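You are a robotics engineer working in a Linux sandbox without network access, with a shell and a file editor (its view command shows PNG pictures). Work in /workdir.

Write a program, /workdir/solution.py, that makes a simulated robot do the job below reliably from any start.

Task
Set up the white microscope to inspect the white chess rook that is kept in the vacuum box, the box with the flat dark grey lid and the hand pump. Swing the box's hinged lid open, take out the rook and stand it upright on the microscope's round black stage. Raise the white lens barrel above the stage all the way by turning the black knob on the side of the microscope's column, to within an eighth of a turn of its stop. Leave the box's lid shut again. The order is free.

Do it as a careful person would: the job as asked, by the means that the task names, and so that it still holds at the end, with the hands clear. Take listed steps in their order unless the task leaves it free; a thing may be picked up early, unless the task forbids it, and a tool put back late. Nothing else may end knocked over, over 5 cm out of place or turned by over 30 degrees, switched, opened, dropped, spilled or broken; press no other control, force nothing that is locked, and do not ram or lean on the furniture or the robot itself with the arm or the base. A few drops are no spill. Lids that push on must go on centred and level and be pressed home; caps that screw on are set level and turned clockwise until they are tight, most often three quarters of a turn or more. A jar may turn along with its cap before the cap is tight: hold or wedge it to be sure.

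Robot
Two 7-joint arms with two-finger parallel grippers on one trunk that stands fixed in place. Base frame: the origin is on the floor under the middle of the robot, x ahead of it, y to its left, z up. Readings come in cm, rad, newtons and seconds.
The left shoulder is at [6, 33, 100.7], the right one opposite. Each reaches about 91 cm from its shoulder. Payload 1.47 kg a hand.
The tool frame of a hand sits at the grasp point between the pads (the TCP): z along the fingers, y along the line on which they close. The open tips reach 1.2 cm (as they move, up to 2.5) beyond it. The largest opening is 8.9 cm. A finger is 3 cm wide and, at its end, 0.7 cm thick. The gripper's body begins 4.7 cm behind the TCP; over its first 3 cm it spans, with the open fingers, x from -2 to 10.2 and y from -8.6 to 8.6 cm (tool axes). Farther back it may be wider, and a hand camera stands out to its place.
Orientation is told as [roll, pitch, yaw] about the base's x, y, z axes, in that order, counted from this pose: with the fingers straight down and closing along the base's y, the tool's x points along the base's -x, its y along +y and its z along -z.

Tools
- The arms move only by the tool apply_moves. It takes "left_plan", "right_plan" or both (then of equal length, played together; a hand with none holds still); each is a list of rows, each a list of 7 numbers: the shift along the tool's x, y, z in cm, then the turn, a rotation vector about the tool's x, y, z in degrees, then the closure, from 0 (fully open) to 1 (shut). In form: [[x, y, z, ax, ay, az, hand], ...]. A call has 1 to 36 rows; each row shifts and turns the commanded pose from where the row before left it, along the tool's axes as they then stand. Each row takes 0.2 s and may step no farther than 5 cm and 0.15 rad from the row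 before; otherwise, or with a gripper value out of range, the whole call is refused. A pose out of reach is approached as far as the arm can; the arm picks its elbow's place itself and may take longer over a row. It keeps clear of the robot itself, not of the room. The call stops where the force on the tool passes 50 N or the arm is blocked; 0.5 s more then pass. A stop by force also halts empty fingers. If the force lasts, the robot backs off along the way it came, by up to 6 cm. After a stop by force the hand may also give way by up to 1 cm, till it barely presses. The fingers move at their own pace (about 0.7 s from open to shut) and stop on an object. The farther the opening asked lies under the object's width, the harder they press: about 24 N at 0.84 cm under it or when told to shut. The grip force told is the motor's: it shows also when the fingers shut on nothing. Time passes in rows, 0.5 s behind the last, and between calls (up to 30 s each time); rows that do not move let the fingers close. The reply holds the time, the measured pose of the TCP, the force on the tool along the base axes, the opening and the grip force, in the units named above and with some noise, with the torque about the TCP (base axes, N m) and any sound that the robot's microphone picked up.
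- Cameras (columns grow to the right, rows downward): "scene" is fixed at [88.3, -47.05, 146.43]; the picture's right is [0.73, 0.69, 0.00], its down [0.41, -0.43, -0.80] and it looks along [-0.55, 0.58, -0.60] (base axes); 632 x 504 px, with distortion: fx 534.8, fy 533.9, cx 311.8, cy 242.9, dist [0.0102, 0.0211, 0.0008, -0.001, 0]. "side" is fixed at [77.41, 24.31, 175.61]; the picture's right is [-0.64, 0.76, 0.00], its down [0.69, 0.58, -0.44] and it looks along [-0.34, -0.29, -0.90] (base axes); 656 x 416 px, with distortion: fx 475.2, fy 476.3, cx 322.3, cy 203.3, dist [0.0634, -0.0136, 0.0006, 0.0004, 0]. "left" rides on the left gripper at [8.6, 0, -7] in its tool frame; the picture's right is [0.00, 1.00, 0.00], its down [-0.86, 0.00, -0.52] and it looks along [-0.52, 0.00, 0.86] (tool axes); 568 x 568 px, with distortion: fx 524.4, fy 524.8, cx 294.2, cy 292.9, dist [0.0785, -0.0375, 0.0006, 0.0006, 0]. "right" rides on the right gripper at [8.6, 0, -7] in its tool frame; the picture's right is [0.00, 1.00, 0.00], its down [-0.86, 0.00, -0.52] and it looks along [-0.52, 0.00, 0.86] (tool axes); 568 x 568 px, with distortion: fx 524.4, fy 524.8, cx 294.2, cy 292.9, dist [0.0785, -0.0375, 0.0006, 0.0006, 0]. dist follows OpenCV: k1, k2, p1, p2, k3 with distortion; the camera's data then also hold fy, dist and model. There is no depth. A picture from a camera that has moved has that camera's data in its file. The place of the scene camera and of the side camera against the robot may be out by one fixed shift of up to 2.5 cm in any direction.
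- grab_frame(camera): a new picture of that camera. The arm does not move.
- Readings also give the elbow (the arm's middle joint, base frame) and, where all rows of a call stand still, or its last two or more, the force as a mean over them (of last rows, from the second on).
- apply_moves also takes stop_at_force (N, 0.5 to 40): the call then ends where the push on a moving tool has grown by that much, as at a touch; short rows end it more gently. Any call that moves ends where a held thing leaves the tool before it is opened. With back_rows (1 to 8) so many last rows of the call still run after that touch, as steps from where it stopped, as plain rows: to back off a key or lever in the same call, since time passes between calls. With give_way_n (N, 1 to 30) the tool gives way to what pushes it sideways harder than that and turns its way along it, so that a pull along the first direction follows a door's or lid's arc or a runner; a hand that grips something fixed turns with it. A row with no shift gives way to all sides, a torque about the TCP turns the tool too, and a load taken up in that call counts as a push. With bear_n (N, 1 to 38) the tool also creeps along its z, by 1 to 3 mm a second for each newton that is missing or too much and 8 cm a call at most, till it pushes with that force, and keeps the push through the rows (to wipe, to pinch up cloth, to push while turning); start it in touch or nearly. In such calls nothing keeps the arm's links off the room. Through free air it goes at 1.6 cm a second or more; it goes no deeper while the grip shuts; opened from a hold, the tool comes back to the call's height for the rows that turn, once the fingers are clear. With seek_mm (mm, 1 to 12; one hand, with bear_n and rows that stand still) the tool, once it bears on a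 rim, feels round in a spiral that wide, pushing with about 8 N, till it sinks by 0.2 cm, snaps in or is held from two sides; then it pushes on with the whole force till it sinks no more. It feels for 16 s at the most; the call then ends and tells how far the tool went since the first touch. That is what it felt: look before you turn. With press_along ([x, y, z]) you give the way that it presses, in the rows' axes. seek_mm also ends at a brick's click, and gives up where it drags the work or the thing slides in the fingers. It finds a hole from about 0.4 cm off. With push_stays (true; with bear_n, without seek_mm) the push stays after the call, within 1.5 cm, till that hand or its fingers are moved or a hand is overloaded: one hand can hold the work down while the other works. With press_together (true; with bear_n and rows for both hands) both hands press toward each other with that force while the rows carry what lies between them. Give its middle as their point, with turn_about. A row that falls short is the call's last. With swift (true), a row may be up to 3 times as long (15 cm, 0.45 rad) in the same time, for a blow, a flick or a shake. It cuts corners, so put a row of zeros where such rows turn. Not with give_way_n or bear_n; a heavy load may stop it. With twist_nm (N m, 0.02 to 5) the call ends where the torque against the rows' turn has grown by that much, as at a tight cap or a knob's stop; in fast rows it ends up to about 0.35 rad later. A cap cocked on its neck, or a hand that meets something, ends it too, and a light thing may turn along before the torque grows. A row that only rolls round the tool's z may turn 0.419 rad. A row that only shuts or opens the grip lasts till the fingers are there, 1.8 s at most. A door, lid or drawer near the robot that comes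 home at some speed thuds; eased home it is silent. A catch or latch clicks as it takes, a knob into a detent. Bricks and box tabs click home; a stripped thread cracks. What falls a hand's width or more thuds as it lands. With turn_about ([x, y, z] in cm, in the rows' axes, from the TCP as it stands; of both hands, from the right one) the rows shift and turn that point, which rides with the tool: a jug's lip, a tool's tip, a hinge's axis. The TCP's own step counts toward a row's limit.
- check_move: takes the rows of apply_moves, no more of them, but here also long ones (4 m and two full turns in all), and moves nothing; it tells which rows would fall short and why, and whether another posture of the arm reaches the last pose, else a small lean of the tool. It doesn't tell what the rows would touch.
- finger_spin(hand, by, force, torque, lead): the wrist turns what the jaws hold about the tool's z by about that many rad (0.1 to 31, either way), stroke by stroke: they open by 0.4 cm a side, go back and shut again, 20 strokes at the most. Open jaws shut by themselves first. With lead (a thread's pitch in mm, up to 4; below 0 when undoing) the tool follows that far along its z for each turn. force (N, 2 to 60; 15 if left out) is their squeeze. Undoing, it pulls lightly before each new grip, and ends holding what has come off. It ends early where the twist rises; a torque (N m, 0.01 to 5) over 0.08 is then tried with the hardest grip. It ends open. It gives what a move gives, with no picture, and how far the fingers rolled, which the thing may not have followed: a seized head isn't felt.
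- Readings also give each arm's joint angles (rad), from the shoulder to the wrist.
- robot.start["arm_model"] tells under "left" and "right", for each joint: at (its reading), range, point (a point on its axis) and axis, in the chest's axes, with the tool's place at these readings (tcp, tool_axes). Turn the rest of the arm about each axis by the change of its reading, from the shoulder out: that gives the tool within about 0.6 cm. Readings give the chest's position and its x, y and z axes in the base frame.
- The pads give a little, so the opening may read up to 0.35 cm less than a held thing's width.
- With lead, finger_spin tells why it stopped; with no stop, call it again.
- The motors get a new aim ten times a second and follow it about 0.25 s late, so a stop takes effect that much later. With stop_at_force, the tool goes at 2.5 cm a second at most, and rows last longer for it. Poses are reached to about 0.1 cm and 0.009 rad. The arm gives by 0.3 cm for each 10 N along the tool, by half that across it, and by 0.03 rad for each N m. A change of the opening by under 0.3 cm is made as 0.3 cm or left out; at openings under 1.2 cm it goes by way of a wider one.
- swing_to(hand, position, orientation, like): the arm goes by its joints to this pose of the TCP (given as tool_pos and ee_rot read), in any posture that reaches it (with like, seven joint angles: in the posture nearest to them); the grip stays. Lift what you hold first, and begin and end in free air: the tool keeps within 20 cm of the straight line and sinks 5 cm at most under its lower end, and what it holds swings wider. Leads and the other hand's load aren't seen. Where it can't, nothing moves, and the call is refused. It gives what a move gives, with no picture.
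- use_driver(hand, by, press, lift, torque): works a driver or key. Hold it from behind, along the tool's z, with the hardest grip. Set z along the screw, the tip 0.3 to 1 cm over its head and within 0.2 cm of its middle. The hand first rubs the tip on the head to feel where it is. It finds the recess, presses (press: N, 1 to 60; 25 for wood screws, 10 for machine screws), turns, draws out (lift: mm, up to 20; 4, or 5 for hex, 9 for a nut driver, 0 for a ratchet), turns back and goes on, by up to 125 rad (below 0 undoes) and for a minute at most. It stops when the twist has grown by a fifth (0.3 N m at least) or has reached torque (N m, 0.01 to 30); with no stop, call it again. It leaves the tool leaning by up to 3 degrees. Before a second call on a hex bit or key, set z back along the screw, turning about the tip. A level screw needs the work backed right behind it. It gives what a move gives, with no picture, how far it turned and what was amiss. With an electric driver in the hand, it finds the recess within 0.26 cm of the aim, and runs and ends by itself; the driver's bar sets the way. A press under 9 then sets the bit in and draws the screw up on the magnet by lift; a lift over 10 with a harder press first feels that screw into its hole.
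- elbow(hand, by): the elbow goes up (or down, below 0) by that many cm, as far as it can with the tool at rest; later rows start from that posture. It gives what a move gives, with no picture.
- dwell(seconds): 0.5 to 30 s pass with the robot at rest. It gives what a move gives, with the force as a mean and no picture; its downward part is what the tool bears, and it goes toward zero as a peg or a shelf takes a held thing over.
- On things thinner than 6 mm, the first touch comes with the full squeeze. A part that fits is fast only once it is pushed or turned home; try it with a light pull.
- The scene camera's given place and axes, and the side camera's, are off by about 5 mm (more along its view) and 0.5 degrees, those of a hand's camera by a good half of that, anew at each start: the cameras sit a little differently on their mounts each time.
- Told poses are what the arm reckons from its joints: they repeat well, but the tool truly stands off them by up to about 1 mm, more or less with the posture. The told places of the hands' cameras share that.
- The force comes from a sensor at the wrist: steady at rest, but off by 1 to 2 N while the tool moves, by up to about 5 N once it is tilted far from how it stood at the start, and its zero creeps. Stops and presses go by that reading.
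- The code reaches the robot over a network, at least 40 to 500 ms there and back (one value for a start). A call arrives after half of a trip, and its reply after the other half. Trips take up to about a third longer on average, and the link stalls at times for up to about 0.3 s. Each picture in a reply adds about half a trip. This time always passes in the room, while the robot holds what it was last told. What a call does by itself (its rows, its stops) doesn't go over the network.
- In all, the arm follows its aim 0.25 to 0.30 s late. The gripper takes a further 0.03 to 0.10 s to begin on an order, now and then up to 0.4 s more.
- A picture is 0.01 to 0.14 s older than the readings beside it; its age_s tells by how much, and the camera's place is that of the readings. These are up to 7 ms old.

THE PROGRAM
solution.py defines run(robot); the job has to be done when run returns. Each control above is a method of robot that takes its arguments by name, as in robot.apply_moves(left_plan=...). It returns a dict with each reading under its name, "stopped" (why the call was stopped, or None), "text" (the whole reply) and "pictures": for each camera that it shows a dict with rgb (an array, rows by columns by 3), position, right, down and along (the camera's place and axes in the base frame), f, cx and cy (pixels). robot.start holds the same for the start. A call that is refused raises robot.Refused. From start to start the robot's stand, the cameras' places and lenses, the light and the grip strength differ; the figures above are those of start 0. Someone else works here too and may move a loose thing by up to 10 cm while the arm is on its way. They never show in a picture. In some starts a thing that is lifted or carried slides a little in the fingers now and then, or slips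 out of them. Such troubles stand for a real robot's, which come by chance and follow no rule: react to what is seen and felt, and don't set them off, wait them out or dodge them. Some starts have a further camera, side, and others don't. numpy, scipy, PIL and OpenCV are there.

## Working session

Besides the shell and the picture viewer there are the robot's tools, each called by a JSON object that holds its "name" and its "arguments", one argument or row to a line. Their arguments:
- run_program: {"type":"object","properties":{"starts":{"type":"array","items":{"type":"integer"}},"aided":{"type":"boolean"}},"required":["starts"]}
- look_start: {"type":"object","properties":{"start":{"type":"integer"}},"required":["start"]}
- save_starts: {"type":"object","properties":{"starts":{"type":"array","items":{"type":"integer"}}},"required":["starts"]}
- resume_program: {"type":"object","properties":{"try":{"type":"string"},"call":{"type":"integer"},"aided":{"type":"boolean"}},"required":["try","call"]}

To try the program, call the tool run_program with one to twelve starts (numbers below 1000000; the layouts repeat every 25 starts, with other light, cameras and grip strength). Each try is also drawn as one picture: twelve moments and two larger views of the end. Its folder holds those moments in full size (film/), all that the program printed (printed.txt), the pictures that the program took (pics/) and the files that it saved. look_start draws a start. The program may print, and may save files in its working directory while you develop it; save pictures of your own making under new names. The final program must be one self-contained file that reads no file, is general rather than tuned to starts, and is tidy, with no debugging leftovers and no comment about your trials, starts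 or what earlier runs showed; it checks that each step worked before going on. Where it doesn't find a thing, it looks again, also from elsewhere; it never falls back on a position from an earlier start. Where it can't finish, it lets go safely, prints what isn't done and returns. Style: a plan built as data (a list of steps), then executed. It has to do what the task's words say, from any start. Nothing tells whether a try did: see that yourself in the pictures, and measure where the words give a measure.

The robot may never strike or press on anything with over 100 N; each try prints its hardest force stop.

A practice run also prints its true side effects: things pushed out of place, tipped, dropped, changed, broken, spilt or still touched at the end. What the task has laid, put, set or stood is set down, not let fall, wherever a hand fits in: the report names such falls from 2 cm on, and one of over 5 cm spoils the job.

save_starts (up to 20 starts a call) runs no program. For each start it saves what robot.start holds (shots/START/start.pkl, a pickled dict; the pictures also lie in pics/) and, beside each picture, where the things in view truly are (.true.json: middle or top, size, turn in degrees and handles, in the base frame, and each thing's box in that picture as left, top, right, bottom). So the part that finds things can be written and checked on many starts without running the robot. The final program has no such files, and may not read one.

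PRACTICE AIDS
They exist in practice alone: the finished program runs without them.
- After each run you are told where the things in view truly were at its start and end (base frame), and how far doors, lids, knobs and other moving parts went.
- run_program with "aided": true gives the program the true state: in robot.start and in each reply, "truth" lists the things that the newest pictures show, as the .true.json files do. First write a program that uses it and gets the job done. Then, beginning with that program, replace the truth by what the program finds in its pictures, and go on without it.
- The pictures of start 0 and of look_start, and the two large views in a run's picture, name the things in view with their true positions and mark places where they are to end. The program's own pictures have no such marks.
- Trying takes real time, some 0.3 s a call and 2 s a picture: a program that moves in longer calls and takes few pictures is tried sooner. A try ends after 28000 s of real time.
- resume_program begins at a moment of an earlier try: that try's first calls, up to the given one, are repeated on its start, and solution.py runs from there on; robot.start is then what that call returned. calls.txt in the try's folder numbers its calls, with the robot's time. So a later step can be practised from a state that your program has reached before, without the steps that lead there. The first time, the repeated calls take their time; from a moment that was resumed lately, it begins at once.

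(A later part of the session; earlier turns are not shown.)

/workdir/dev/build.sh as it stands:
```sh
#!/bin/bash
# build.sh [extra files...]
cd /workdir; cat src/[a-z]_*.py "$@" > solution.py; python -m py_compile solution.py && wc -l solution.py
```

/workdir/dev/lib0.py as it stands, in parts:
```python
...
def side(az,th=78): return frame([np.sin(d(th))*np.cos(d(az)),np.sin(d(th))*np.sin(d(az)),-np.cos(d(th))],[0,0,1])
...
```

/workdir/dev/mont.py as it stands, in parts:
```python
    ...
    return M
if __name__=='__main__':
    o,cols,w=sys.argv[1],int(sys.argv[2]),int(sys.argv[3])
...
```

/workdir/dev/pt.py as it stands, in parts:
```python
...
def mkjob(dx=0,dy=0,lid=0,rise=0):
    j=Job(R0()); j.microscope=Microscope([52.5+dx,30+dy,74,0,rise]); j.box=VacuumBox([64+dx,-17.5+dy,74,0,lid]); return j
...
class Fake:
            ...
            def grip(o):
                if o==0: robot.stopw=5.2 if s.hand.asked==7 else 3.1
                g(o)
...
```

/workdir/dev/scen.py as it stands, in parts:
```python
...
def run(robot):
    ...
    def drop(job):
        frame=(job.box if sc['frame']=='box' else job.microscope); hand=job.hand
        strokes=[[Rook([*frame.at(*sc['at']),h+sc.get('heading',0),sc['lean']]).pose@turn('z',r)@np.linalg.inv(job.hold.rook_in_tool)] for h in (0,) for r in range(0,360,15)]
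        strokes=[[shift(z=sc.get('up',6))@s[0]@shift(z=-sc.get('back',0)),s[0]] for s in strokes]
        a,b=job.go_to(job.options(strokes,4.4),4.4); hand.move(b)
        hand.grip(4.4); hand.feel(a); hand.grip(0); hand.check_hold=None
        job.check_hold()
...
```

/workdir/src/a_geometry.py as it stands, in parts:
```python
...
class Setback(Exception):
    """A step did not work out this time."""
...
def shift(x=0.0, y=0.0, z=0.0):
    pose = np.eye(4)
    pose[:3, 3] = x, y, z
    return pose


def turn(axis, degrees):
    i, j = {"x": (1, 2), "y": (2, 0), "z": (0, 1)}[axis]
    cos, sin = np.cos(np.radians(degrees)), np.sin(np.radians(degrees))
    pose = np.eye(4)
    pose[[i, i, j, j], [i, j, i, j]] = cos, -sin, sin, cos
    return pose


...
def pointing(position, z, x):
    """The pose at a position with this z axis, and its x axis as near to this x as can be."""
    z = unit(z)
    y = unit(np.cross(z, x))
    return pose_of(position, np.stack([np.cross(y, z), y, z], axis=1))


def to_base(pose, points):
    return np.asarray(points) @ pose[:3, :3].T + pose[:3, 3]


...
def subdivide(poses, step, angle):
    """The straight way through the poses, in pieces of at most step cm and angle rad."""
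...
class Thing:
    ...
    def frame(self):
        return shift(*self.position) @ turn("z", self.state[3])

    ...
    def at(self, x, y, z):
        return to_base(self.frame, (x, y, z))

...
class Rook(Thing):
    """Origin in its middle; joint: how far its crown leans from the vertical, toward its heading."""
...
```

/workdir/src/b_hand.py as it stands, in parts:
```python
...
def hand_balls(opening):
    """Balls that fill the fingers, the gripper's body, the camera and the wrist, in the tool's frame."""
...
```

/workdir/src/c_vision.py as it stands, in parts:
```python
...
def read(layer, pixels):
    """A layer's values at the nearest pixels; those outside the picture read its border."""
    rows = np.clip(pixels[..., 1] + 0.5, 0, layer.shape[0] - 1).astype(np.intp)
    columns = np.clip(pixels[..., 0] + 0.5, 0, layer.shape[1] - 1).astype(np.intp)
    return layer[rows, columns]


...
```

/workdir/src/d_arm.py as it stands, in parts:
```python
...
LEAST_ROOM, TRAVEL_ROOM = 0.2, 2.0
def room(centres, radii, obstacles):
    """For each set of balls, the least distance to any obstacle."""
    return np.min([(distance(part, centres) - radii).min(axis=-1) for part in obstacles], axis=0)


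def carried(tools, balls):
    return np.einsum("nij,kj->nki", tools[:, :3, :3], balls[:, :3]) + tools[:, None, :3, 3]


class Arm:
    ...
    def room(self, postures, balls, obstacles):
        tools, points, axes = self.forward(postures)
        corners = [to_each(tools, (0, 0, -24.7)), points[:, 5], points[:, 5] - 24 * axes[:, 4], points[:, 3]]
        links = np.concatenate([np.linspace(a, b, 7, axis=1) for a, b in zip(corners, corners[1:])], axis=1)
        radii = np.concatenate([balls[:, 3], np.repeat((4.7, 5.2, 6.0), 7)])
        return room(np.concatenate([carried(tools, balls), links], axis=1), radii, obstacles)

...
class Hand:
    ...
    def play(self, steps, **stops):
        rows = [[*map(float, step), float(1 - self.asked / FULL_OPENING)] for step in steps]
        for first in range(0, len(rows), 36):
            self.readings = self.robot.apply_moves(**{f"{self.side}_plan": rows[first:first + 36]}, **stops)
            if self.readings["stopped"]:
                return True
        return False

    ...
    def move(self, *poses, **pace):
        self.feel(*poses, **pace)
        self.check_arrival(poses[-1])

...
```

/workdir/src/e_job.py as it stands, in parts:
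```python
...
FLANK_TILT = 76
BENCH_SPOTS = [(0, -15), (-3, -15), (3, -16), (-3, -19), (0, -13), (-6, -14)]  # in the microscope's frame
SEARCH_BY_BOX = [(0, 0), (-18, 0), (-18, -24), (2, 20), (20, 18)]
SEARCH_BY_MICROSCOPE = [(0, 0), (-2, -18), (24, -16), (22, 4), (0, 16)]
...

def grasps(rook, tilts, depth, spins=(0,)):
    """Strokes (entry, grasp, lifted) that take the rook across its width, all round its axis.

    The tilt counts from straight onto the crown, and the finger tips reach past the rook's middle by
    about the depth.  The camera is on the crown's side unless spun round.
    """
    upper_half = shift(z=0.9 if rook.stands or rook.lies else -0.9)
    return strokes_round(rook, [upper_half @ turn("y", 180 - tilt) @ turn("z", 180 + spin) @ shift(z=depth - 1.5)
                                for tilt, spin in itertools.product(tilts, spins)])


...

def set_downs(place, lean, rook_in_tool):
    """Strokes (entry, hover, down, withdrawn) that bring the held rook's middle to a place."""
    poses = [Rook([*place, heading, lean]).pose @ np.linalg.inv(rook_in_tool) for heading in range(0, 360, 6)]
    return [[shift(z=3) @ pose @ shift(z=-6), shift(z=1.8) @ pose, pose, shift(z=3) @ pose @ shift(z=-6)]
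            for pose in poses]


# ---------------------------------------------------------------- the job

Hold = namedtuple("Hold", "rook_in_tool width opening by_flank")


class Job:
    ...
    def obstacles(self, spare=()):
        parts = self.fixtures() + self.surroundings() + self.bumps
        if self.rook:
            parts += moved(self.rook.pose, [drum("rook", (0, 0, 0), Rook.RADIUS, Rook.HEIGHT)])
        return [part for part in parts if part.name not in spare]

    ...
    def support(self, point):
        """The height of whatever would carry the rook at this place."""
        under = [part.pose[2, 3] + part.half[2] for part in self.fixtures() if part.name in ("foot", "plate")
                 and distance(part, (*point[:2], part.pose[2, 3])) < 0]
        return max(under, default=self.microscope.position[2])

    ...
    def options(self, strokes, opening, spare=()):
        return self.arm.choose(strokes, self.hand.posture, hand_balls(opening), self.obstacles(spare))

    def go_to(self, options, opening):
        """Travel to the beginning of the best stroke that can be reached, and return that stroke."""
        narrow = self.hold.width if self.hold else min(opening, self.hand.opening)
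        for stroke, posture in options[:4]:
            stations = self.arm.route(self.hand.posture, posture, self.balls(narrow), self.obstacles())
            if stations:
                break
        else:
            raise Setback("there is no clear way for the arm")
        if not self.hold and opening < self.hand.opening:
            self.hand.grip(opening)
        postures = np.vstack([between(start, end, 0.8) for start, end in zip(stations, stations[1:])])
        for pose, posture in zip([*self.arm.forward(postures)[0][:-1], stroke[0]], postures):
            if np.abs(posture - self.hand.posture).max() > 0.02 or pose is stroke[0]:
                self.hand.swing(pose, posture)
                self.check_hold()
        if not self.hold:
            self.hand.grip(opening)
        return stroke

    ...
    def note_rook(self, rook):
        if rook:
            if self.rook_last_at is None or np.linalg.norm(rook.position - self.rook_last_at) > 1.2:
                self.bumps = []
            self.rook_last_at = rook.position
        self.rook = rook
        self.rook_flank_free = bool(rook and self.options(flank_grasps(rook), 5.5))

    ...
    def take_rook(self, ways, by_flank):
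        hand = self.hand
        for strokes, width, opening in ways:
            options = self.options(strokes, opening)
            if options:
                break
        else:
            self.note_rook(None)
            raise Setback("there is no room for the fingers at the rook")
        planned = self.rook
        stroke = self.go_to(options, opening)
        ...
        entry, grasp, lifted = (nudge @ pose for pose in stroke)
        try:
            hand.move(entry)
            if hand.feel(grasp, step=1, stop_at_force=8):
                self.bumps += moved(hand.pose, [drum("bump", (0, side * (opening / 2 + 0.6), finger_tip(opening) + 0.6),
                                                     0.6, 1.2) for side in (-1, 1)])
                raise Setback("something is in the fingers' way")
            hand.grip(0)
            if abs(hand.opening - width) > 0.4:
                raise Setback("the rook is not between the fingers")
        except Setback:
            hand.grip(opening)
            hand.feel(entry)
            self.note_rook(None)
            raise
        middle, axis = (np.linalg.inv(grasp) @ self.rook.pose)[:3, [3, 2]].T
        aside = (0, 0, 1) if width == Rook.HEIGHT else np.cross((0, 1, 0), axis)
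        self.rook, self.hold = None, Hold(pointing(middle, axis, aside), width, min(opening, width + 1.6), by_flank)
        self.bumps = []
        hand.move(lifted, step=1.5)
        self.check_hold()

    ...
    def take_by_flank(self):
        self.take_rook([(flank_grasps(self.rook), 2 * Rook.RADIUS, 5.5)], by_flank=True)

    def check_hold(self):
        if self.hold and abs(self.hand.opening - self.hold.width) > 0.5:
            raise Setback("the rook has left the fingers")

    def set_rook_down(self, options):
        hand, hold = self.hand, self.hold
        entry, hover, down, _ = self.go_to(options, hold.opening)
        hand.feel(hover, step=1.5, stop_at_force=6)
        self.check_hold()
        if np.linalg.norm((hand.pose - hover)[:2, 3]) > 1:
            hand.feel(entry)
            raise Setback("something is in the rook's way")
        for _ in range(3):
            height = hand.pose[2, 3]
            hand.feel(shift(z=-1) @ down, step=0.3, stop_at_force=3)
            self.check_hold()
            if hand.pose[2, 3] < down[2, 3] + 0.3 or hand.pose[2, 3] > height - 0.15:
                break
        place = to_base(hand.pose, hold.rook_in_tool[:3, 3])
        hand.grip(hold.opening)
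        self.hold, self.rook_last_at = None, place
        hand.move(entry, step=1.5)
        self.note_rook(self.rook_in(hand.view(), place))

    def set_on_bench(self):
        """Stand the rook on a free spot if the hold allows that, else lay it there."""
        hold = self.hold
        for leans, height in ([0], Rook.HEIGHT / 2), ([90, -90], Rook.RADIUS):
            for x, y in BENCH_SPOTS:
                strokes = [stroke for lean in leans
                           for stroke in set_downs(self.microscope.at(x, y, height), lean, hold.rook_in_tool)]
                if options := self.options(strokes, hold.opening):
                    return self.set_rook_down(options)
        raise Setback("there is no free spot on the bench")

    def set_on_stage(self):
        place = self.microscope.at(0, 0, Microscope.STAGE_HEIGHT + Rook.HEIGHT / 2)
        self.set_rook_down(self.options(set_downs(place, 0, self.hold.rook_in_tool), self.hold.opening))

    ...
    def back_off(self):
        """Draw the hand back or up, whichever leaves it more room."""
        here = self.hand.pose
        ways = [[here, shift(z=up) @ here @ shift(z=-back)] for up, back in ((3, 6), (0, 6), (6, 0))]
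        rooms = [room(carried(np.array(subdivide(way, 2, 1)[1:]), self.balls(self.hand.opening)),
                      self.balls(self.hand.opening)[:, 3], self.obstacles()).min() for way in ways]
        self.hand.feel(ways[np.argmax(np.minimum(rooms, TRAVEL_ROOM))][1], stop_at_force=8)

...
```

{"name": "run_program", "arguments": {
  "starts": [21,22,23,24],
  "aided": true
}}

```text
start 21: the program ran to its end; ended at 456 s after 217 calls; force stops 0; side effects: rook white tipped; picture: runs/019_start21/film.png
truly, at the start (base frame, cm): vacuum box lid middle [58.8, -27.5, 84.7], turned to -0.0 degrees (shut 0.0, open 100.0); microscope stage top [47.5, 20.0, 77.0], turned -90.0 degrees; microscope focus knob middle [58.0, 15.3, 89.0], turned to 300.0 degrees (shut 0.0, open 300.0); microscope head middle [49.2, 20.0, 88.6], slid to 3.6 (shut 0.0, open 3.7)
truly, at the end (base frame, cm): vacuum box lid middle [58.8, -27.5, 84.7], turned to -0.0 degrees (shut 0.0, open 100.0); resin rook middle [47.4, 5.0, 75.5], turned -126.0 degrees; microscope stage top [47.5, 20.0, 77.0], turned -90.0 degrees; microscope focus knob middle [58.0, 15.3, 89.0], turned to 3.1 degrees (shut 0.0, open 300.0); vacuum box vent button middle [50.5, -43.7, 79.4], slid to -0.0 (shut 0.0, open 0.3); vacuum pump handle middle [66.0, -44.0, 90.0], slid to -0.0 (shut 0.0, open 7.0); vacuum box middle [59.0, -31.0, 80.5], turned -90.0 degrees; microscope head middle [49.2, 20.0, 92.2], slid to 0.04 (shut 0.0, open 3.7)
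truly, parts that move: vacuum box lid turns from 0 (shut) to 100 (open) degrees: -0 at the start, -0 to 98.6 on the way, -0 at the end; microscope focus knob turns from 0 (shut) to 300 (open) degrees: 300 at the start, 3.1 to 300 on the way, 3.1 at the end; microscope head slides from 0 (shut) to 37 (open) mm: 36 at the start, 0.4 to 36 on the way, 0.4 at the end; microscope power switch turns from -24 (shut) to 24 (open) degrees: -24 at the start, -24 to -24 on the way, -24 at the end; insert press power switch turns from -24 (shut) to 24 (open) degrees: -24 at the start, -24 to -24 on the way, -24 at the end; insert press handle slides from 0 (shut) to 62 (open) mm: -0 at the start, -0 to -0 on the way, -0 at the end; white lead first plug latch tab turns from 0 (shut) to 7 (open) degrees: -0 at the start, -0 to -0 on the way, -0 at the end; white lead second plug latch tab turns from 0 (shut) to 7 (open) degrees: -0 at the start, -0 to -0 on the way, -0 at the end
scenario {'step': 'set the rook on the bench', 'frame': 'box', 'at': [-3, 3, 8], 'lean': 45, 'heading': 90}
Could not set the rook on the bench: the rook has left the fingers.
Giving up: cannot set the rook on the bench.
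Not done: the rook is not on the stage

start 22: the program ran to its end; ended at 304 s after 127 calls; force stops 0; side effects: rook white tipped; rook white was dropped, not set down; resin rook was let fall 6 cm into its place; picture: runs/019_start22/film.png
truly, at the start (base frame, cm): vacuum box lid middle [63.8, -27.5, 84.7], turned to -0.0 degrees (shut 0.0, open 100.0); resin rook middle [64.0, -27.5, 78.2], turned -90.0 degrees; microscope stage top [52.5, 20.0, 77.0], turned -90.0 degrees; microscope focus knob middle [63.0, 15.3, 89.0], turned to 300.0 degrees (shut 0.0, open 300.0); microscope head middle [54.2, 20.0, 88.6], slid to 3.6 (shut 0.0, open 3.7); microscope power switch middle [44.9, 12.8, 78.3], turned to -24.0 degrees (shut -24.0, open 24.0); microscope middle [54.0, 20.0, 92.7], turned -90.0 degrees
truly, at the end (base frame, cm): vacuum box lid middle [63.8, -27.5, 84.7], turned to -0.0 degrees (shut 0.0, open 100.0); microscope stage top [52.5, 20.0, 77.0], turned -90.0 degrees; microscope focus knob middle [63.1, 15.3, 89.0], turned to 1.7 degrees (shut 0.0, open 300.0); vacuum box vent button middle [55.5, -43.7, 79.4], slid to -0.0 (shut 0.0, open 0.3); vacuum pump handle middle [71.0, -44.0, 90.0], slid to -0.0 (shut 0.0, open 7.0); vacuum box middle [64.0, -31.0, 80.5], turned -90.0 degrees
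truly, parts that move: vacuum box lid turns from 0 (shut) to 100 (open) degrees: -0 at the start, -0 to 99 on the way, -0 at the end; microscope focus knob turns from 0 (shut) to 300 (open) degrees: 300 at the start, 1.7 to 300 on the way, 1.7 at the end; microscope head slides from 0 (shut) to 37 (open) mm: 36 at the start, 0.2 to 36 on the way, 0.2 at the end; microscope power switch turns from -24 (shut) to 24 (open) degrees: -24 at the start, -24 to -24 on the way, -24 at the end; insert press power switch turns from -24 (shut) to 24 (open) degrees: -24 at the start, -24 to -24 on the way, -24 at the end; insert press handle slides from 0 (shut) to 62 (open) mm: -0 at the start, -0 to -0 on the way, -0 at the end; white lead first plug latch tab turns from 0 (shut) to 7 (open) degrees: -0 at the start, -0 to -0 on the way, -0 at the end; white lead second plug latch tab turns from 0 (shut) to 7 (open) degrees: -0 at the start, -0 to -0 on the way, -0 at the end
scenario {'step': 'set the rook on the bench', 'frame': 'box', 'at': [-7, -6, 9], 'lean': 35, 'heading': 20}
Could not set the rook on the bench: the rook has left the fingers.
Could not take the rook from above: there is no room for the fingers at the rook.
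Could not take the rook from above: there is no room for the fingers at the rook.
Could not take the rook from above: there is no room for the fingers at the rook.
Could not take the rook from above: there is no room for the fingers at the rook.
Could not take the rook from above: there is no room for the fingers at the rook.
Could not take the rook from above: there is no room for the fingers at the rook.
Could not take the rook from above: there is no room for the fingers at the rook.
Could not take the rook from above: there is no room for the fingers at the rook.
Could not take the rook from above: there is no room for the fingers at the rook.
Giving up: cannot find the rook.
Not done: the rook is not on the stage

start 23: the program ran to its end; ended at 247 s after 117 calls; force stops 0; side effects: none; picture: runs/019_start23/film.png
truly, at the start (base frame, cm): vacuum box lid middle [63.8, -27.5, 84.7], turned to -0.0 degrees (shut 0.0, open 100.0); resin rook middle [64.0, -27.5, 78.2], turned -90.0 degrees; microscope stage top [52.5, 20.0, 77.0], turned -90.0 degrees; microscope focus knob middle [63.0, 15.3, 89.0], turned to 300.0 degrees (shut 0.0, open 300.0); microscope head middle [54.2, 20.0, 88.6], slid to 3.6 (shut 0.0, open 3.7); microscope power switch middle [44.9, 12.8, 78.3], turned to -24.0 degrees (shut -24.0, open 24.0); microscope middle [54.0, 20.0, 92.7], turned -90.0 degrees
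truly, at the end (base frame, cm): vacuum box lid middle [63.8, -27.5, 84.7], turned to -0.0 degrees (shut 0.0, open 100.0); resin rook middle [52.6, 20.2, 79.6], turned -33.0 degrees; microscope stage top [52.5, 20.0, 77.0], turned -90.0 degrees; microscope focus knob middle [63.0, 15.3, 89.0], turned to 3.6 degrees (shut 0.0, open 300.0); microscope head middle [54.2, 20.0, 92.2], slid to 0.04 (shut 0.0, open 3.7); microscope middle [54.0, 20.0, 92.7], turned -90.0 degrees; microscope cord middle [70.4, 10.9, 74.9]; microscope power switch middle [45.0, 12.8, 78.3], turned to -24.0 degrees (shut -24.0, open 24.0); microscope plug middle [80.0, 12.0, 75.3], turned -90.0 degrees; insert press power switch middle [88.4, -7.8, 79.5], turned to -24.0 degrees (shut -24.0, open 24.0); white test lead middle [70.1, 27.4, 74.3]; insert press handle middle [95.3, -1.0, 95.7], slid to -0.0 (shut 0.0, open 6.2); green test lead middle [77.1, 27.4, 74.3]; vacuum box middle [64.0, -31.0, 80.5], turned -90.0 degrees; insert press middle [96.0, -1.0, 88.5], turned -90.0 degrees; white lead first plug middle [72.2, 39.8, 74.6], turned 0.0 degrees
truly, parts that move: vacuum box lid turns from 0 (shut) to 100 (open) degrees: -0 at the start, -0 to 99.2 on the way, -0 at the end; microscope focus knob turns from 0 (shut) to 300 (open) degrees: 300 at the start, 3.5 to 300 on the way, 3.6 at the end; microscope head slides from 0 (shut) to 37 (open) mm: 36 at the start, 0.4 to 36 on the way, 0.4 at the end; microscope power switch turns from -24 (shut) to 24 (open) degrees: -24 at the start, -24 to -24 on the way, -24 at the end; insert press power switch turns from -24 (shut) to 24 (open) degrees: -24 at the start, -24 to -24 on the way, -24 at the end; insert press handle slides from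 0 (shut) to 62 (open) mm: -0 at the start, -0 to -0 on the way, -0 at the end; white lead first plug latch tab turns from 0 (shut) to 7 (open) degrees: -0 at the start, -0 to -0 on the way, -0 at the end; white lead second plug latch tab turns from 0 (shut) to 7 (open) degrees: -0 at the start, -0 to -0 on the way, -0 at the end
scenario {'step': 'stand the rook on the stage', 'frame': 'mic', 'at': [-1, -3, 7.5], 'lean': 30, 'heading': -90, 'up': 1, 'back': 4}
Could not stand the rook on the stage: there is no clear way for the arm.
Done: the barrel is up, the rook stands on the stage and the lid is shut.

start 24: the program ran to its end; ended at 286 s after 153 calls; force stops 0; side effects: none; picture: runs/019_start24/film.png
truly, at the start (base frame, cm): vacuum box lid middle [58.8, -27.5, 84.7], turned to -0.0 degrees (shut 0.0, open 100.0); resin rook middle [59.0, -27.5, 78.2], turned -90.0 degrees; microscope stage top [47.5, 20.0, 77.0], turned -90.0 degrees; microscope focus knob middle [58.0, 15.3, 89.0], turned to 300.0 degrees (shut 0.0, open 300.0); microscope head middle [49.2, 20.0, 88.6], slid to 3.6 (shut 0.0, open 3.7)
truly, at the end (base frame, cm): vacuum box lid middle [58.8, -27.5, 84.7], turned to -0.0 degrees (shut 0.0, open 100.0); resin rook middle [47.4, 20.1, 79.6], turned 159.0 degrees; microscope stage top [47.5, 20.0, 77.0], turned -90.0 degrees; microscope focus knob middle [58.0, 15.3, 89.0], turned to 3.7 degrees (shut 0.0, open 300.0); microscope head middle [49.2, 20.0, 92.2], slid to 0.04 (shut 0.0, open 3.7); microscope middle [49.0, 20.0, 92.7], turned -90.0 degrees; microscope power switch middle [39.9, 12.8, 78.3], turned to -24.0 degrees (shut -24.0, open 24.0); microscope cord middle [65.4, 10.8, 74.9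]; microscope plug middle [75.0, 12.0, 75.3], turned -90.0 degrees; insert press power switch middle [83.4, -7.8, 79.5], turned to -24.0 degrees (shut -24.0, open 24.0); white test lead middle [65.1, 27.4, 74.3]; insert press handle middle [90.3, -1.0, 95.7], slid to -0.0 (shut 0.0, open 6.2); green test lead middle [72.1, 27.4, 74.3]; vacuum box middle [59.0, -31.0, 80.5], turned -90.0 degrees; insert press middle [91.0, -1.0, 88.5], turned -90.0 degrees; white lead first plug middle [67.2, 39.8, 74.6], turned 0.0 degrees
truly, parts that move: vacuum box lid turns from 0 (shut) to 100 (open) degrees: -0 at the start, -0 to 98.9 on the way, -0 at the end; microscope focus knob turns from 0 (shut) to 300 (open) degrees: 300 at the start, 3.7 to 300 on the way, 3.7 at the end; microscope head slides from 0 (shut) to 37 (open) mm: 36 at the start, 0.4 to 36 on the way, 0.4 at the end; microscope power switch turns from -24 (shut) to 24 (open) degrees: -24 at the start, -24 to -24 on the way, -24 at the end; insert press power switch turns from -24 (shut) to 24 (open) degrees: -24 at the start, -24 to -24 on the way, -24 at the end; insert press handle slides from 0 (shut) to 62 (open) mm: -0 at the start, -0 to -0 on the way, -0 at the end; white lead first plug latch tab turns from 0 (shut) to 7 (open) degrees: -0 at the start, -0 to -0 on the way, -0 at the end; white lead second plug latch tab turns from 0 (shut) to 7 (open) degrees: -0 at the start, -0 to -0 on the way, -0 at the end
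scenario {'step': 'set the rook on the bench', 'frame': 'mic', 'at': [0, -22, 15], 'lean': 15, 'heading': 90}
      play2  t132 p[47.4  -1.73 89.56] w4.35 F[0.3 0.  0.6] q[ 0.68  0.36  0.05  1.76 -0.23  1.2  -1.52] armroom 4.8  ['heard: thud'] inhand [ 1.65 -4.26 14.33] tilt 90.0
Could not set the rook on the bench: the rook has left the fingers.
Done: the barrel is up, the rook stands on the stage and the lid is shut.
```

```bash
cd /workdir; for s in 21 22; do sed -n '/SCENARIO/,$p' runs/019_start$s/moves.txt | grep -E '>>|rook' | cut -c1-150 | head -22; echo; done
```

```text
>> SCENARIO
>> find the rook
   v14 rook [ 56.72 -21.43  77.08  89.52  90.  ] score 0.98 0.89 true [ 56.2 -21.8  77.2  -1.   90. ]
>> take the rook from above
   v15 rook [ 56.4  -21.92  77.08  89.34  90.  ] score 0.94 0.84 true [ 56.2 -21.8  77.2  -1.   90. ]
>> set the rook on the bench
   v16 rook [ 45.62   4.08  75.48 119.92  90.  ] score 0.98 0.88 true [  45.4    4.    75.6 -150.    90. ]
>> take the rook from above
   v17 rook [ 45.64   4.11  75.48 120.    90.  ] score 0.96 0.77 true [  45.4    4.    75.6 -150.    90. ]
>> set the rook on the bench
   v18 rook [ 47.84   5.29  75.48 132.65  90.  ] score 0.94 0.75 true [  47.6    5.1   75.6 -138.    90. ]
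>> take the rook from above
   v19 rook [ 47.82   5.27  75.48 491.75  90.  ] score 0.94 0.77 true [  47.6    5.1   75.6 -138.    90. ]
>> set the rook on the bench
   v20 rook [ 47.68   5.15  75.48 138.53  90.  ] score 0.94 0.79 true [  47.5    5.    75.5 -132.    90. ]
>> take the rook from above
   v21 rook [ 47.68   5.22  75.48 138.5   90.  ] score 0.95 0.80 true [  47.5    5.    75.5 -132.    90. ]
>> set the rook on the bench
   v22 rook [ 47.64   5.17  75.48 138.24  90.  ] score 0.95 0.80 true [  47.5    5.    75.5 -132.    90. ]
>> take the rook from above
   v23 rook [ 47.67   5.19  75.48 138.11  90.  ] score 0.95 0.80 true [  47.5    5.    75.5 -132.    90. ]
>> set the rook on the bench

>> SCENARIO
>> find the rook
   v14 rook [ 59.82 -32.58  77.17  19.16  90.  ] score 0.98 0.93 true [ 59.6 -32.5  77.2 -71.   90. ]
>> take the rook from above
>> find the rook
   v15 rook [ 59.81 -32.59  77.17  19.17  90.  ] score 0.99 0.91 true [ 59.6 -32.5  77.2 -71.   90. ]
>> take the rook from above
>> find the rook
   v16 rook [ 59.82 -32.58  77.17  19.12  90.  ] score 0.98 0.91 true [ 59.6 -32.5  77.2 -71.   90. ]
>> take the rook from above
>> find the rook
   v17 rook [ 59.82 -32.58  77.17  19.13  90.  ] score 0.98 0.91 true [ 59.6 -32.5  77.2 -71.   90. ]
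>> take the rook from above
>> find the rook
   v18 rook [ 59.82 -32.59  77.17  19.14  90.  ] score 0.98 0.91 true [ 59.6 -32.5  77.2 -71.   90. ]
>> take the rook from above
>> find the rook
   v19 rook [ 59.82 -32.58  77.17  19.12  90.  ] score 0.98 0.91 true [ 59.6 -32.5  77.2 -71.   90. ]
>> take the rook from above
>> find the rook
   v20 rook [ 59.82 -32.59  77.17  19.13  90.  ] score 0.98 0.91 true [ 59.6 -32.5  77.2 -71.   90. ]
>> take the rook from above
```

```bash
cd /workdir; cat > /tmp/cov.py <<'E'
exec(open('dev/pt.py').read())
j=mkjob(0,-5,99,3.6)
def handok(strokes,opening,obs):
    b=hand_balls(opening); P=np.array([s[1] for s in strokes]); r=room(carried(P,b),b[:,3],obs)
    ok=[s for s,x in zip(strokes,r) if x>=LEAST_ROOM]
    return [s for s in ok if room(carried(np.array(subdivide(s,2,.2)),b),b[:,3],obs).min()>=LEAST_ROOM]
def strokes_at(poses): return [[shift(z=4) @ pose @ shift(z=-5), pose, shift(z=11) @ pose] for pose in poses]
def pinches(rook,yaws,back,leans=(0,15,-15,30,-30),xs=(0,)):
    return strokes_at([rook.frame@turn('z',yaw)@turn('x',180+a)@turn('y',b)@shift(x=x,z=-back) for yaw in yaws for a in leans for b in leans for x in xs])
rng=np.random.default_rng(1)
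def sample(wall):
    while 1:
        h=rng.uniform(0,360); x,y=rng.uniform(-10,10,2)
        if wall: h=rng.choice([0,180]); y=9.6*rng.choice([-1,1]); 
        if wall and rng.random()<.5: x,y,h=y,x,h+90
        ex=2.6*abs(np.cos(np.radians(h)))+1.55*abs(np.sin(np.radians(h))); ey=2.6*abs(np.sin(np.radians(h)))+1.55*abs(np.cos(np.radians(h)))
        if abs(x)+ex<11.2 and abs(y)+ey<11.2: return Rook([*j.box.at(x,y,3.15),h,90]),x,y,h
for wall in (0,1):
    res=[]
    for _ in range(60):
        k,x,y,h=sample(wall); j.rook=k; obs=[p for p in j.obstacles() if p.name in('wall','plate','rook','lid','gasket','pump','pump handle')]
        r=[any(handok(grasps(k,[60,75,-45],-.1),o,obs) for o in (5.5,4.3)),
           any(handok(grasps(k,[-60,-75,90,-90,105,-105,120,-120],-.1),o,obs) for o in (4.3,)),
           any(handok(grasps(k,[60,75,-45,-60,-75,90,-90,105,-105,120,-120],-.6),o,obs) for o in (4.1,)),
           any(handok(pinches(k,(90,270),b,xs=(0,.7,-.7)),o,obs) for o,b in ((6.2,1.6),(6.4,2.2),(7,2.2))),
           any(handok(pinches(k,range(0,360,15),b),o,obs) for o,b in ((7,1.8),(6,1.9),(5,2)))]
        res.append(r)
        if not any(r): print('  none',round(x,1),round(y,1),round(h))
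    res=np.array(res); print('wall',wall,res.mean(0),np.maximum.accumulate(res,axis=1).mean(0))
E
time python /tmp/cov.py
```

```text
  none -8.4 7.1 69
wall 0 [0.28 0.62 0.8  0.87 0.98] [0.28 0.62 0.8  0.98 0.98]
  none 7.7 -9.6 180
  none 9.6 -8.1 270
  none -9.6 8.5 270
  none 9.6 -8.2 270
  none 5.7 9.6 0
  none -9.6 -7.2 90
  none -9.6 8.3 270
  none -6.8 -9.6 0
  none -7.5 9.6 0
  none -9.6 6.3 90
  none -9.6 -6.6 90
  none -9.6 7.4 90
  none 9.6 8.3 90
  none -9.6 8.1 90
  none 7.7 9.6 0
  none 7.5 9.6 0
  none -9.6 7.8 270
  none 7.4 -9.6 0
  none 8.0 9.6 0
  none 7.4 9.6 180
wall 1 [0.   0.   0.   0.67 0.33] [0.   0.   0.   0.67 0.67]
real	0m44.136s
user	0m39.293s
sys	0m3.157s
```

```bash
cd /workdir; python - <<'E'
p='src/e_job.py'; s=open(p).read()
i=s.index('def grasps('); k=s.index('def set_downs')
s=s[:i]+'''def pick_up(grasp):
    """The stroke (entry, grasp, lifted); from above it lifts high enough to leave the box."""
    return [shift(z=4) @ grasp @ shift(z=-5), grasp, shift(z=11 if grasp[2, 2] < -0.4 else 4.5) @ grasp]


def grasps(rook, tilts, depth):
    """Strokes that take the rook across its width, all round its axis.

    The tilt counts from straight onto the crown; below zero, the camera is on the side away from it.
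    The finger tips reach about the depth past a point 2 cm under the crown, or over it if that is down.
    """
    point = shift(z=0.9 if rook.stands or rook.lies else -0.9)
    return [pick_up(rook.pose @ turn("z", roll) @ point @ turn("y", 180 - tilt) @ turn("z", 180) @ shift(z=depth - 1.5))
            for tilt in tilts for roll in range(0, 360, 15)]


def pinches(rook, lean):
    """Strokes that take a lying rook by its ends or aslant, with the hand leaning this far to any side."""
    leans = [pair for pair in itertools.product(range(-lean, lean + 1, 15), repeat=2) if lean in np.abs(pair)]
    return [pick_up(rook.frame @ turn("z", yaw) @ turn("x", 180 + a) @ turn("y", b) @ shift(x=aside, z=-1.9))
            for a, b in leans for yaw in range(0, 360, 15) for aside in ((0, -0.7, 0.7) if yaw % 180 == 90 else (0,))]


def flank_grasps(rook):
    return grasps(rook, [FLANK_TILT], 0.9) if rook.stands else []


def top_grasps(rook):
    """Ways to take the rook from above, the best first: strokes, and the fingers' opening for them."""
    if rook.stands:
        kinds = [([0], 1.8), ([0], 0), ([15, -15], 0), ([30, -30], 0)]
    elif rook.lies:
        kinds = [([60, 75, -45], -0.1), ([90, -90, 105, -105, 120, -120, -60, -75], -0.1)]
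    else:
        kinds = [([tilt, -tilt], 0) for tilt in (135, 150, 165, 180)]
    for (tilts, depth), opening in itertools.product(kinds, (5.5, 4.3)):
        yield grasps(rook, tilts, depth), opening
    for lean, opening in itertools.product((0, 15, 30) if rook.lies else (), (7.0, 6.2, 5.0)):
        yield pinches(rook, lean), opening


'''+s[k:]
s=s.replace('for strokes, width, opening in ways:','for strokes, opening in ways:')
s=s.replace('''            if abs(hand.opening - width) > 0.4:
                raise Setback("the rook is not between the fingers")
''','''            across = abs(hand.opening - 2 * Rook.RADIUS) < 0.4
            if not (across or planned.lies and 2 * Rook.RADIUS < hand.opening < opening - 0.2):
                raise Setback("the rook is not between the fingers")
''')
old=s[s.index("        aside = (0, 0, 1) if width"):s.index("        self.bumps = []\n        hand.move(lifted")]
s=s.replace(old+"        self.bumps = []\n",'''        rook_in_tool = pointing(middle, axis * (1, 0, 1) if across else axis, (0.01, 0, 1))
        self.hold = Hold(rook_in_tool, min(opening, hand.opening + 1.6), by_flank)
        self.rook, self.bumps = None, []
''')
s=s.replace('Hold = namedtuple("Hold", "rook_in_tool width opening by_flank")','Hold = namedtuple("Hold", "rook_in_tool opening by_flank")')
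s=s.replace("narrow = self.hold.width if self.hold else min(opening, self.hand.opening)","narrow = min(opening, self.hand.opening)")
s=s.replace("self.take_rook([(flank_grasps(self.rook), 2 * Rook.RADIUS, 5.5)], by_flank=True)","self.take_rook([(flank_grasps(self.rook), 5.5)], by_flank=True)")
s=s.replace('''    def check_hold(self):
        if self.hold and abs(self.hand.opening - self.hold.width) > 0.5:
''','''    def has_slipped(self):
        return self.hold and self.hand.opening < 2 * Rook.RADIUS - 0.5

    def check_hold(self):
        if self.has_slipped():
''')
s=s.replace('''        hand, hold = self.hand, self.hold
        if hold:
            hand.play(np.zeros((3, 6)))
            if abs(hand.opening - hold.width) > 0.5:
                x, y, _ = to_base(hand.pose, hold.rook_in_tool[:3, 3])
                self.hold, self.rook_last_at = None, np.array([x, y, self.support((x, y)) + Rook.RADIUS])
                hand.grip(hold.opening)
                self.back_off()
''','''        hand, hold = self.hand, self.hold
        hand.play(np.zeros((3, 6)))
        if self.has_slipped():
            x, y, _ = to_base(hand.pose, hold.rook_in_tool[:3, 3])
            self.hold, self.rook_last_at = None, np.array([x, y, self.support((x, y)) + Rook.RADIUS])
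            hand.grip(hold.opening)
            self.back_off()
''')
old=s[s.index("    def set_on_bench"):s.index("    def set_on_stage")]
s=s.replace(old,'''    def set_on_bench(self):
        """Stand the rook on a free spot if the hold allows that; else put it there for a better hold."""
        for lean, (x, y) in itertools.product((0, 90, 180), BENCH_SPOTS):
            place = self.microscope.at(x, y, Rook.RADIUS if lean == 90 else Rook.HEIGHT / 2)
            if options := self.options(set_downs(place, lean, self.hold.rook_in_tool), self.hold.opening):
                return self.set_rook_down(options)
        raise Setback("there is no free spot on the bench")

''')
open(p,'w').write(s)
E
cat > /tmp/cov2.py <<'E'
exec(open('dev/pt.py').read())
def first(j,k):
    j.rook=k; j.rook_last_at=k.position
    for n,(strokes,opening) in enumerate(top_grasps(k)):
        o=j.options(strokes,opening)
        if o: return n,o,opening
    return None,None,None
def putdown(j,k,o,opening):
    g=o[0][0][1]; middle,axis=(np.linalg.inv(g)@k.pose)[:3,[3,2]].T
    rit=pointing(middle,axis,(0.01,0,1)); j.rook=None
    for lean,(x,y) in itertools.product((0,90,180),BENCH_SPOTS):
        place=j.microscope.at(x,y,Rook.RADIUS if lean==90 else 2.6)
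        if oo:=j.options(set_downs(place,lean,rit),min(opening,4.7) if abs(axis[1])<.1 else opening):
            a=(oo[0][0][2]@rit)[:3,2]; return lean,(x,y),round(np.degrees(np.arctan2(a[1],a[0])))
if __name__=='__main__':
  for dx,dy in ((0,0),(-5,-10)):
    j=mkjob(dx,dy,99,3.6); print(dx,dy)
    for h in range(0,360,20):
        k=Rook([*j.microscope.at(0,-15,1.55),h,90]); n,o,op=first(j,k); print('  ',h,n,o and len(o),o and putdown(j,k,o,op))
E
time python /tmp/cov2.py
```

```text
0 0
   0 2 6 (90, (0, -15), -42)
   20 2 6 (90, (0, -15), 150)
   40 2 4 (90, (0, -15), -42)
   60 2 6 (90, (0, -15), 150)
   80 2 5 (90, (0, -15), 120)
   100 2 5 (90, (0, -15), 120)
   120 0 1 (0, (0, -15), -94)
   140 0 1 (0, (0, -15), -104)
   160 0 2 (0, (0, -15), -104)
   180 0 2 (0, (0, -15), -104)
   200 0 3 (0, (0, -15), -138)
   220 0 3 (0, (0, -15), -94)
   240 0 3 (0, (0, -15), -134)
   260 0 3 (0, (0, -15), -96)
   280 0 3 (0, (0, -15), -104)
   300 0 3 (0, (0, -15), -104)
   320 0 3 (0, (0, -15), -104)
   340 0 1 (0, (0, -15), -96)
-5 -10
   0 0 2 (0, (0, -15), -104)
   20 2 6 (90, (0, -15), 144)
   40 2 4 (90, (0, -15), -42)
   60 2 6 (90, (0, -15), 144)
   80 2 5 (90, (0, -15), 144)
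   100 2 6 (90, (0, -15), 144)
   120 0 1 (0, (0, -15), -94)
   140 0 1 (0, (0, -15), -104)
   160 0 2 (0, (0, -15), -104)
   180 0 2 (0, (0, -15), -104)
   200 0 3 (0, (0, -15), -138)
   220 0 3 (0, (0, -15), -94)
   240 0 3 (0, (0, -15), -134)
   260 0 3 (0, (0, -15), -96)
   280 0 3 (0, (0, -15), -104)
   300 0 3 (0, (0, -15), -104)
   320 0 3 (0, (0, -15), -104)
   340 0 3 (0, (0, -15), -96)
real	1m20.996s
user	1m18.619s
sys	0m0.103s
```

```bash
cd /workdir; python - <<'E'
p='src/e_job.py'; s=open(p).read()
old=s[s.index("def set_downs"):s.index("# ---------------------------------------------------------------- the job")]
s=s.replace(old,'''def set_downs(place, lean, rook_in_tool):
    """Strokes (entry, hover, down, withdrawn) that bring the held rook's middle to a place.

    Lying, it has its crown toward the robot's right, from where the hand can take it to stand it up.
    """
    headings = range(170, 300, 6) if lean == 90 else range(0, 360, 6)
    poses = [Rook([*place, heading, lean]).pose @ np.linalg.inv(rook_in_tool) for heading in headings]
    return [[shift(z=3) @ pose @ shift(z=-6), shift(z=1.8) @ pose, pose, shift(z=3) @ pose @ shift(z=-6)]
            for pose in poses]


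''')
open(p,'w').write(s)
E
cat > /tmp/cov3.py <<'E'
exec(open('/tmp/cov2.py').read().split("if __name__")[0])
for dx,dy in ((0,0),(-5,-10)):
    j=mkjob(dx,dy,99,3.6); print(dx,dy); j.rook_last_at=j.box.position
    k=Rook([60,0,75.55,0,90]); u=Rook([60,0,76.6,0,180])
    for t in (60,75,-45,90,-90,105,-105,120,-120,-60,-75): print('  lying',t,putdown(j,k,[(grasps(k,[t],-.1)[0],None)],5.5))
    for t in (135,-135,150,-150,165,-165,180): print('  crown down',t,putdown(j,u,[(grasps(u,[t],0)[0],None)],5.5))
    if dx: break
    for yaw in (45,90,135,225,270,315):
      print('  pinch',yaw,[putdown(j,k,[(pick_up(k.frame@turn('z',yaw)@turn('x',180+a)@turn('y',b)@shift(z=-1.9)),None)],7.) for a,b in ((0,0),(15,15),(-15,30),(30,-30))])
E
time python /tmp/cov3.py
```

```text
0 0
  lying 60 (0, (0, -15), 12)
  lying 75 (0, (0, -15), -104)
  lying -45 (0, (0, -15), -12)
  lying 90 (90, (0, -15), 170)
  lying -90 (90, (0, -15), -64)
  lying 105 (90, (0, -15), 170)
  lying -105 (90, (0, -15), -64)
  lying 120 (90, (-3, -15), -64)
  lying -120 (90, (-3, -19), 170)
  lying -60 (90, (0, -15), -70)
  lying -75 (90, (0, -15), -64)
  crown down 135 (180, (0, -15), 164)
  crown down -135 (180, (0, -15), -82)
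  crown down 150 (180, (0, -15), 167)
  crown down -150 (180, (0, -15), -83)
  crown down 165 (180, (0, -15), 162)
  crown down -165 (180, (0, -15), -52)
  crown down 180 (180, (0, -15), -42)
  pinch 45 [(90, (0, -15), -88), (90, (0, -15), -88), None, None]
  pinch 90 [(90, (0, -15), -64), (90, (0, -15), -64), (90, (0, -15), 170), None]
  pinch 135 [(90, (0, -15), -64), (90, (0, -15), -64), (90, (0, -15), -64), (90, (0, -15), -76)]
  pinch 225 [(90, (0, -15), -94), (90, (0, -15), -88), None, None]
  pinch 270 [(90, (0, -15), -136), (90, (-3, -15), 170), (90, (0, -15), -142), None]
  pinch 315 [(90, (0, -15), -178), (90, (0, -15), -64), (90, (0, -15), 170), (90, (0, -15), 176)]
-5 -10
  lying 60 (0, (0, -15), 12)
  lying 75 (0, (0, -15), -104)
  lying -45 (0, (0, -15), -12)
  lying 90 (90, (0, -15), 170)
  lying -90 (90, (0, -15), -64)
  lying 105 (90, (0, -15), 170)
  lying -105 (90, (0, -15), -64)
  lying 120 (90, (0, -15), 170)
  lying -120 (90, (0, -15), 176)
  lying -60 (90, (0, -15), -64)
  lying -75 (90, (0, -15), -64)
  crown down 135 (180, (0, -15), 164)
  crown down -135 (180, (0, -15), -48)
  crown down 150 (180, (0, -15), 173)
  crown down -150 (180, (0, -15), -43)
  crown down 165 (180, (0, -15), 139)
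  crown down -165 (180, (0, -15), -40)
  crown down 180 (180, (0, -15), -42)
real	2m17.973s
user	2m14.805s
sys	0m0.132s
```

```bash
cd /workdir; python - <<'E'
p='src/e_job.py'; s=open(p).read()
old=s[s.index("def set_downs"):s.index("# ---------------------------------------------------------------- the job")]
s=s.replace(old,'''def set_downs(place, lean, headings, rook_in_tool):
    """Strokes (entry, hover, down, withdrawn) that bring the held rook's middle to a place."""
    poses = [Rook([*place, heading, lean]).pose @ np.linalg.inv(rook_in_tool) for heading in headings]
    return [[shift(z=3) @ pose @ shift(z=-6), shift(z=1.8) @ pose, pose, shift(z=3) @ pose @ shift(z=-6)]
            for pose in poses]


''')
s=s.replace('''SEARCH_BY_BOX =''','''ANY_HEADING, CROWN_TOWARD_ARM = range(0, 360, 6), range(170, 300, 6)
# Height of the middle, lean and headings; from each of these the next grasp can reach one before it.
BENCH_ATTITUDES = [(Rook.HEIGHT / 2, 0, ANY_HEADING), (Rook.RADIUS, 90, CROWN_TOWARD_ARM),
                   (Rook.RADIUS + 0.6, 90, ANY_HEADING), (Rook.HEIGHT / 2, 180, ANY_HEADING)]
SEARCH_BY_BOX =''',1)
old=s[s.index("        for lean, (x, y) in itertools.product((0, 90, 180)"):s.index("                return self.set_rook_down(options)")]
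s=s.replace(old,'''        for (height, lean, headings), (x, y) in itertools.product(BENCH_ATTITUDES, BENCH_SPOTS):
            strokes = set_downs(self.microscope.at(x, y, height), lean, headings, self.hold.rook_in_tool)
            if options := self.options(strokes, self.hold.opening):
''')
s=s.replace("set_downs(place, 0, self.hold.rook_in_tool)","set_downs(place, 0, ANY_HEADING, self.hold.rook_in_tool)")
open(p,'w').write(s)
p='/tmp/cov2.py'; s=open(p).read()
s=s.replace("for lean,(x,y) in itertools.product((0,90,180),BENCH_SPOTS):","for (hh,lean,hs),(x,y) in itertools.product(BENCH_ATTITUDES,BENCH_SPOTS):").replace("Rook.RADIUS if lean==90 else 2.6","hh").replace("set_downs(place,lean,rit)","set_downs(place,lean,hs,rit)")
open(p,'w').write(s)
E
cat > /tmp/cov3.py <<'E'
exec(open('/tmp/cov2.py').read().split("if __name__")[0])
for dx,dy in ((0,0),):
    j=mkjob(dx,dy,99,3.6); print(dx,dy); j.rook_last_at=j.box.position
    k=Rook([60,0,75.55,0,90]); u=Rook([60,0,76.6,0,180])
    for t in (135,-135,150,-150,165,-165,180): print('  crown down',t,putdown(j,u,[(grasps(u,[t],0)[0],None)],5.5))
    u=Rook([*j.microscope.at(0,-15,2.6),0,180]); n,o,op=first(j,u); print('bench crown down',n,len(o),putdown(j,u,o,op))
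    for yaw in (45,90,225,270):
      print('  pinch',yaw,[putdown(j,k,[(pick_up(k.frame@turn('z',yaw)@turn('x',180+a)@turn('y',b)@shift(z=-1.9)),None)],7.) for a,b in ((-15,30),(30,-30))])
E
cat > /tmp/cov4.py <<'E'
exec(open('/tmp/cov2.py').read().split("if __name__")[0])
rng=np.random.default_rng(1); j=mkjob(0,-5,99,3.6)
def sample(wall):
    while 1:
        h=rng.uniform(0,360); x,y=rng.uniform(-10,10,2)
        if wall: h=rng.choice([0,180]); y=9.6*rng.choice([-1,1]); 
        if wall and rng.random()<.5: x,y,h=y,x,h+90
        ex=2.6*abs(np.cos(np.radians(h)))+1.55*abs(np.sin(np.radians(h))); ey=2.6*abs(np.sin(np.radians(h)))+1.55*abs(np.cos(np.radians(h)))
        if abs(x)+ex<11.2 and abs(y)+ey<11.2: return Rook([*j.box.at(x,y,3.15),h,90]),x,y,h
for wall in (0,1):
    for _ in range(16):
        k,x,y,h=sample(wall); t=time.time(); n,o,op=first(j,k); print(wall,round(x,1),round(y,1),round(h),'tier',n,o and len(o),op,'%.0fs'%(time.time()-t))
E
python /tmp/cov3.py > /tmp/o3 & python /tmp/cov4.py; wait; cat /tmp/o3
```

```text
0 -3.8 -1.5 342 tier 0 1 5.5 0s
0 -1.8 1.0 298 tier 2 6 5.5 2s
0 5.1 0.8 10 tier 2 4 5.5 1s
0 5.8 -3.9 119 tier 0 1 5.5 0s
0 -7.3 -1.9 163 tier 2 4 5.5 1s
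0 -4.8 5.0 73 tier 7 58 7.0 6s
0 4.5 0.8 346 tier 2 4 5.5 1s
0 -7.7 2.5 186 tier 2 4 5.5 1s
0 2.3 8.3 280 tier 0 1 5.5 0s
0 0.6 -0.8 14 tier 2 4 5.5 1s
0 2.8 7.1 22 tier 5 2 6.2 2s
0 -4.8 6.8 213 tier 7 22 7.0 4s
0 0.2 5.1 183 tier 4 14 7.0 3s
0 6.4 3.7 53 tier 7 18 7.0 4s
0 -6.2 6.0 283 tier 7 6 7.0 4s
0 -8.4 7.1 69 tier None None None 11s
1 -9.6 7.5 270 tier None None None 10s
1 -9.6 4.4 270 tier 7 2 7.0 3s
1 -9.6 6.1 270 tier None None None 11s
1 -1.5 -9.6 180 tier 4 2 7.0 2s
1 9.6 6.5 90 tier None None None 11s
1 -5.8 -9.6 0 tier None None None 10s
1 9.6 -2.5 90 tier 7 1 7.0 3s
1 9.6 -2.4 270 tier 7 3 7.0 3s
1 2.6 -9.6 0 tier 5 2 6.2 2s
1 -9.6 5.3 270 tier 7 2 7.0 3s
1 3.3 9.6 0 tier 7 2 7.0 3s
1 -9.6 -2.7 270 tier 7 2 7.0 3s
1 -4.3 -9.6 180 tier 7 2 7.0 3s
1 5.5 9.6 180 tier None None None 10s
1 -9.6 3.8 270 tier 7 2 7.0 3s
1 9.6 -7.3 90 tier None None None 10s
0 0
  crown down 135 (90, (0, -15), 108)
  crown down -135 (180, (0, -15), -82)
  crown down 150 (90, (0, -15), 132)
  crown down -150 (180, (0, -15), -83)
  crown down 165 (90, (0, -15), 66)
  crown down -165 (180, (0, -15), -52)
  crown down 180 (180, (0, -15), -42)
bench crown down 0 24 (90, (0, -15), 108)
  pinch 45 [(90, (0, -15), 48), None]
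  pinch 90 [(90, (0, -15), 170), (90, (0, -15), -60)]
  pinch 225 [(90, (0, -15), -132), None]
  pinch 270 [(90, (0, -15), -142), (90, (0, -15), 120)]
```

```bash
cd /workdir; python - <<'E'
p='dev/scen.py'; s=open(p).read()
s=s.replace("""        a,b=job.go_to(job.options(strokes,4.4),4.4); hand.move(b)
""","""        if 'roll' in sc: strokes=[[s[0],s[2]@turn('z',sc['roll'])] for s in set_downs(frame.at(*sc['at']),0,ANY_HEADING,job.hold.rook_in_tool)]
        a,b=job.go_to(job.options(strokes,4.4),4.4); hand.move(b)
""").replace("; hand.check_hold=None","")
open(p,'w').write(s)
E
cat > dev/scen.json <<'E'
{"25":{"step":"set the rook on the bench","frame":"box","at":[-3,3,8],"lean":45,"heading":90},
 "26":{"step":"set the rook on the bench","frame":"box","at":[-7,-6,9],"lean":35,"heading":20},
 "27":{"step":"stand the rook on the stage","frame":"mic","at":[0,-1,7.8],"lean":0,"roll":40},
 "28":{"step":"set the rook on the bench","frame":"box","at":[-2,8.5,11],"lean":40,"heading":180}
}
E
dev/build.sh dev/devlog.py dev/scen.py
```

```text
1361 solution.py
```

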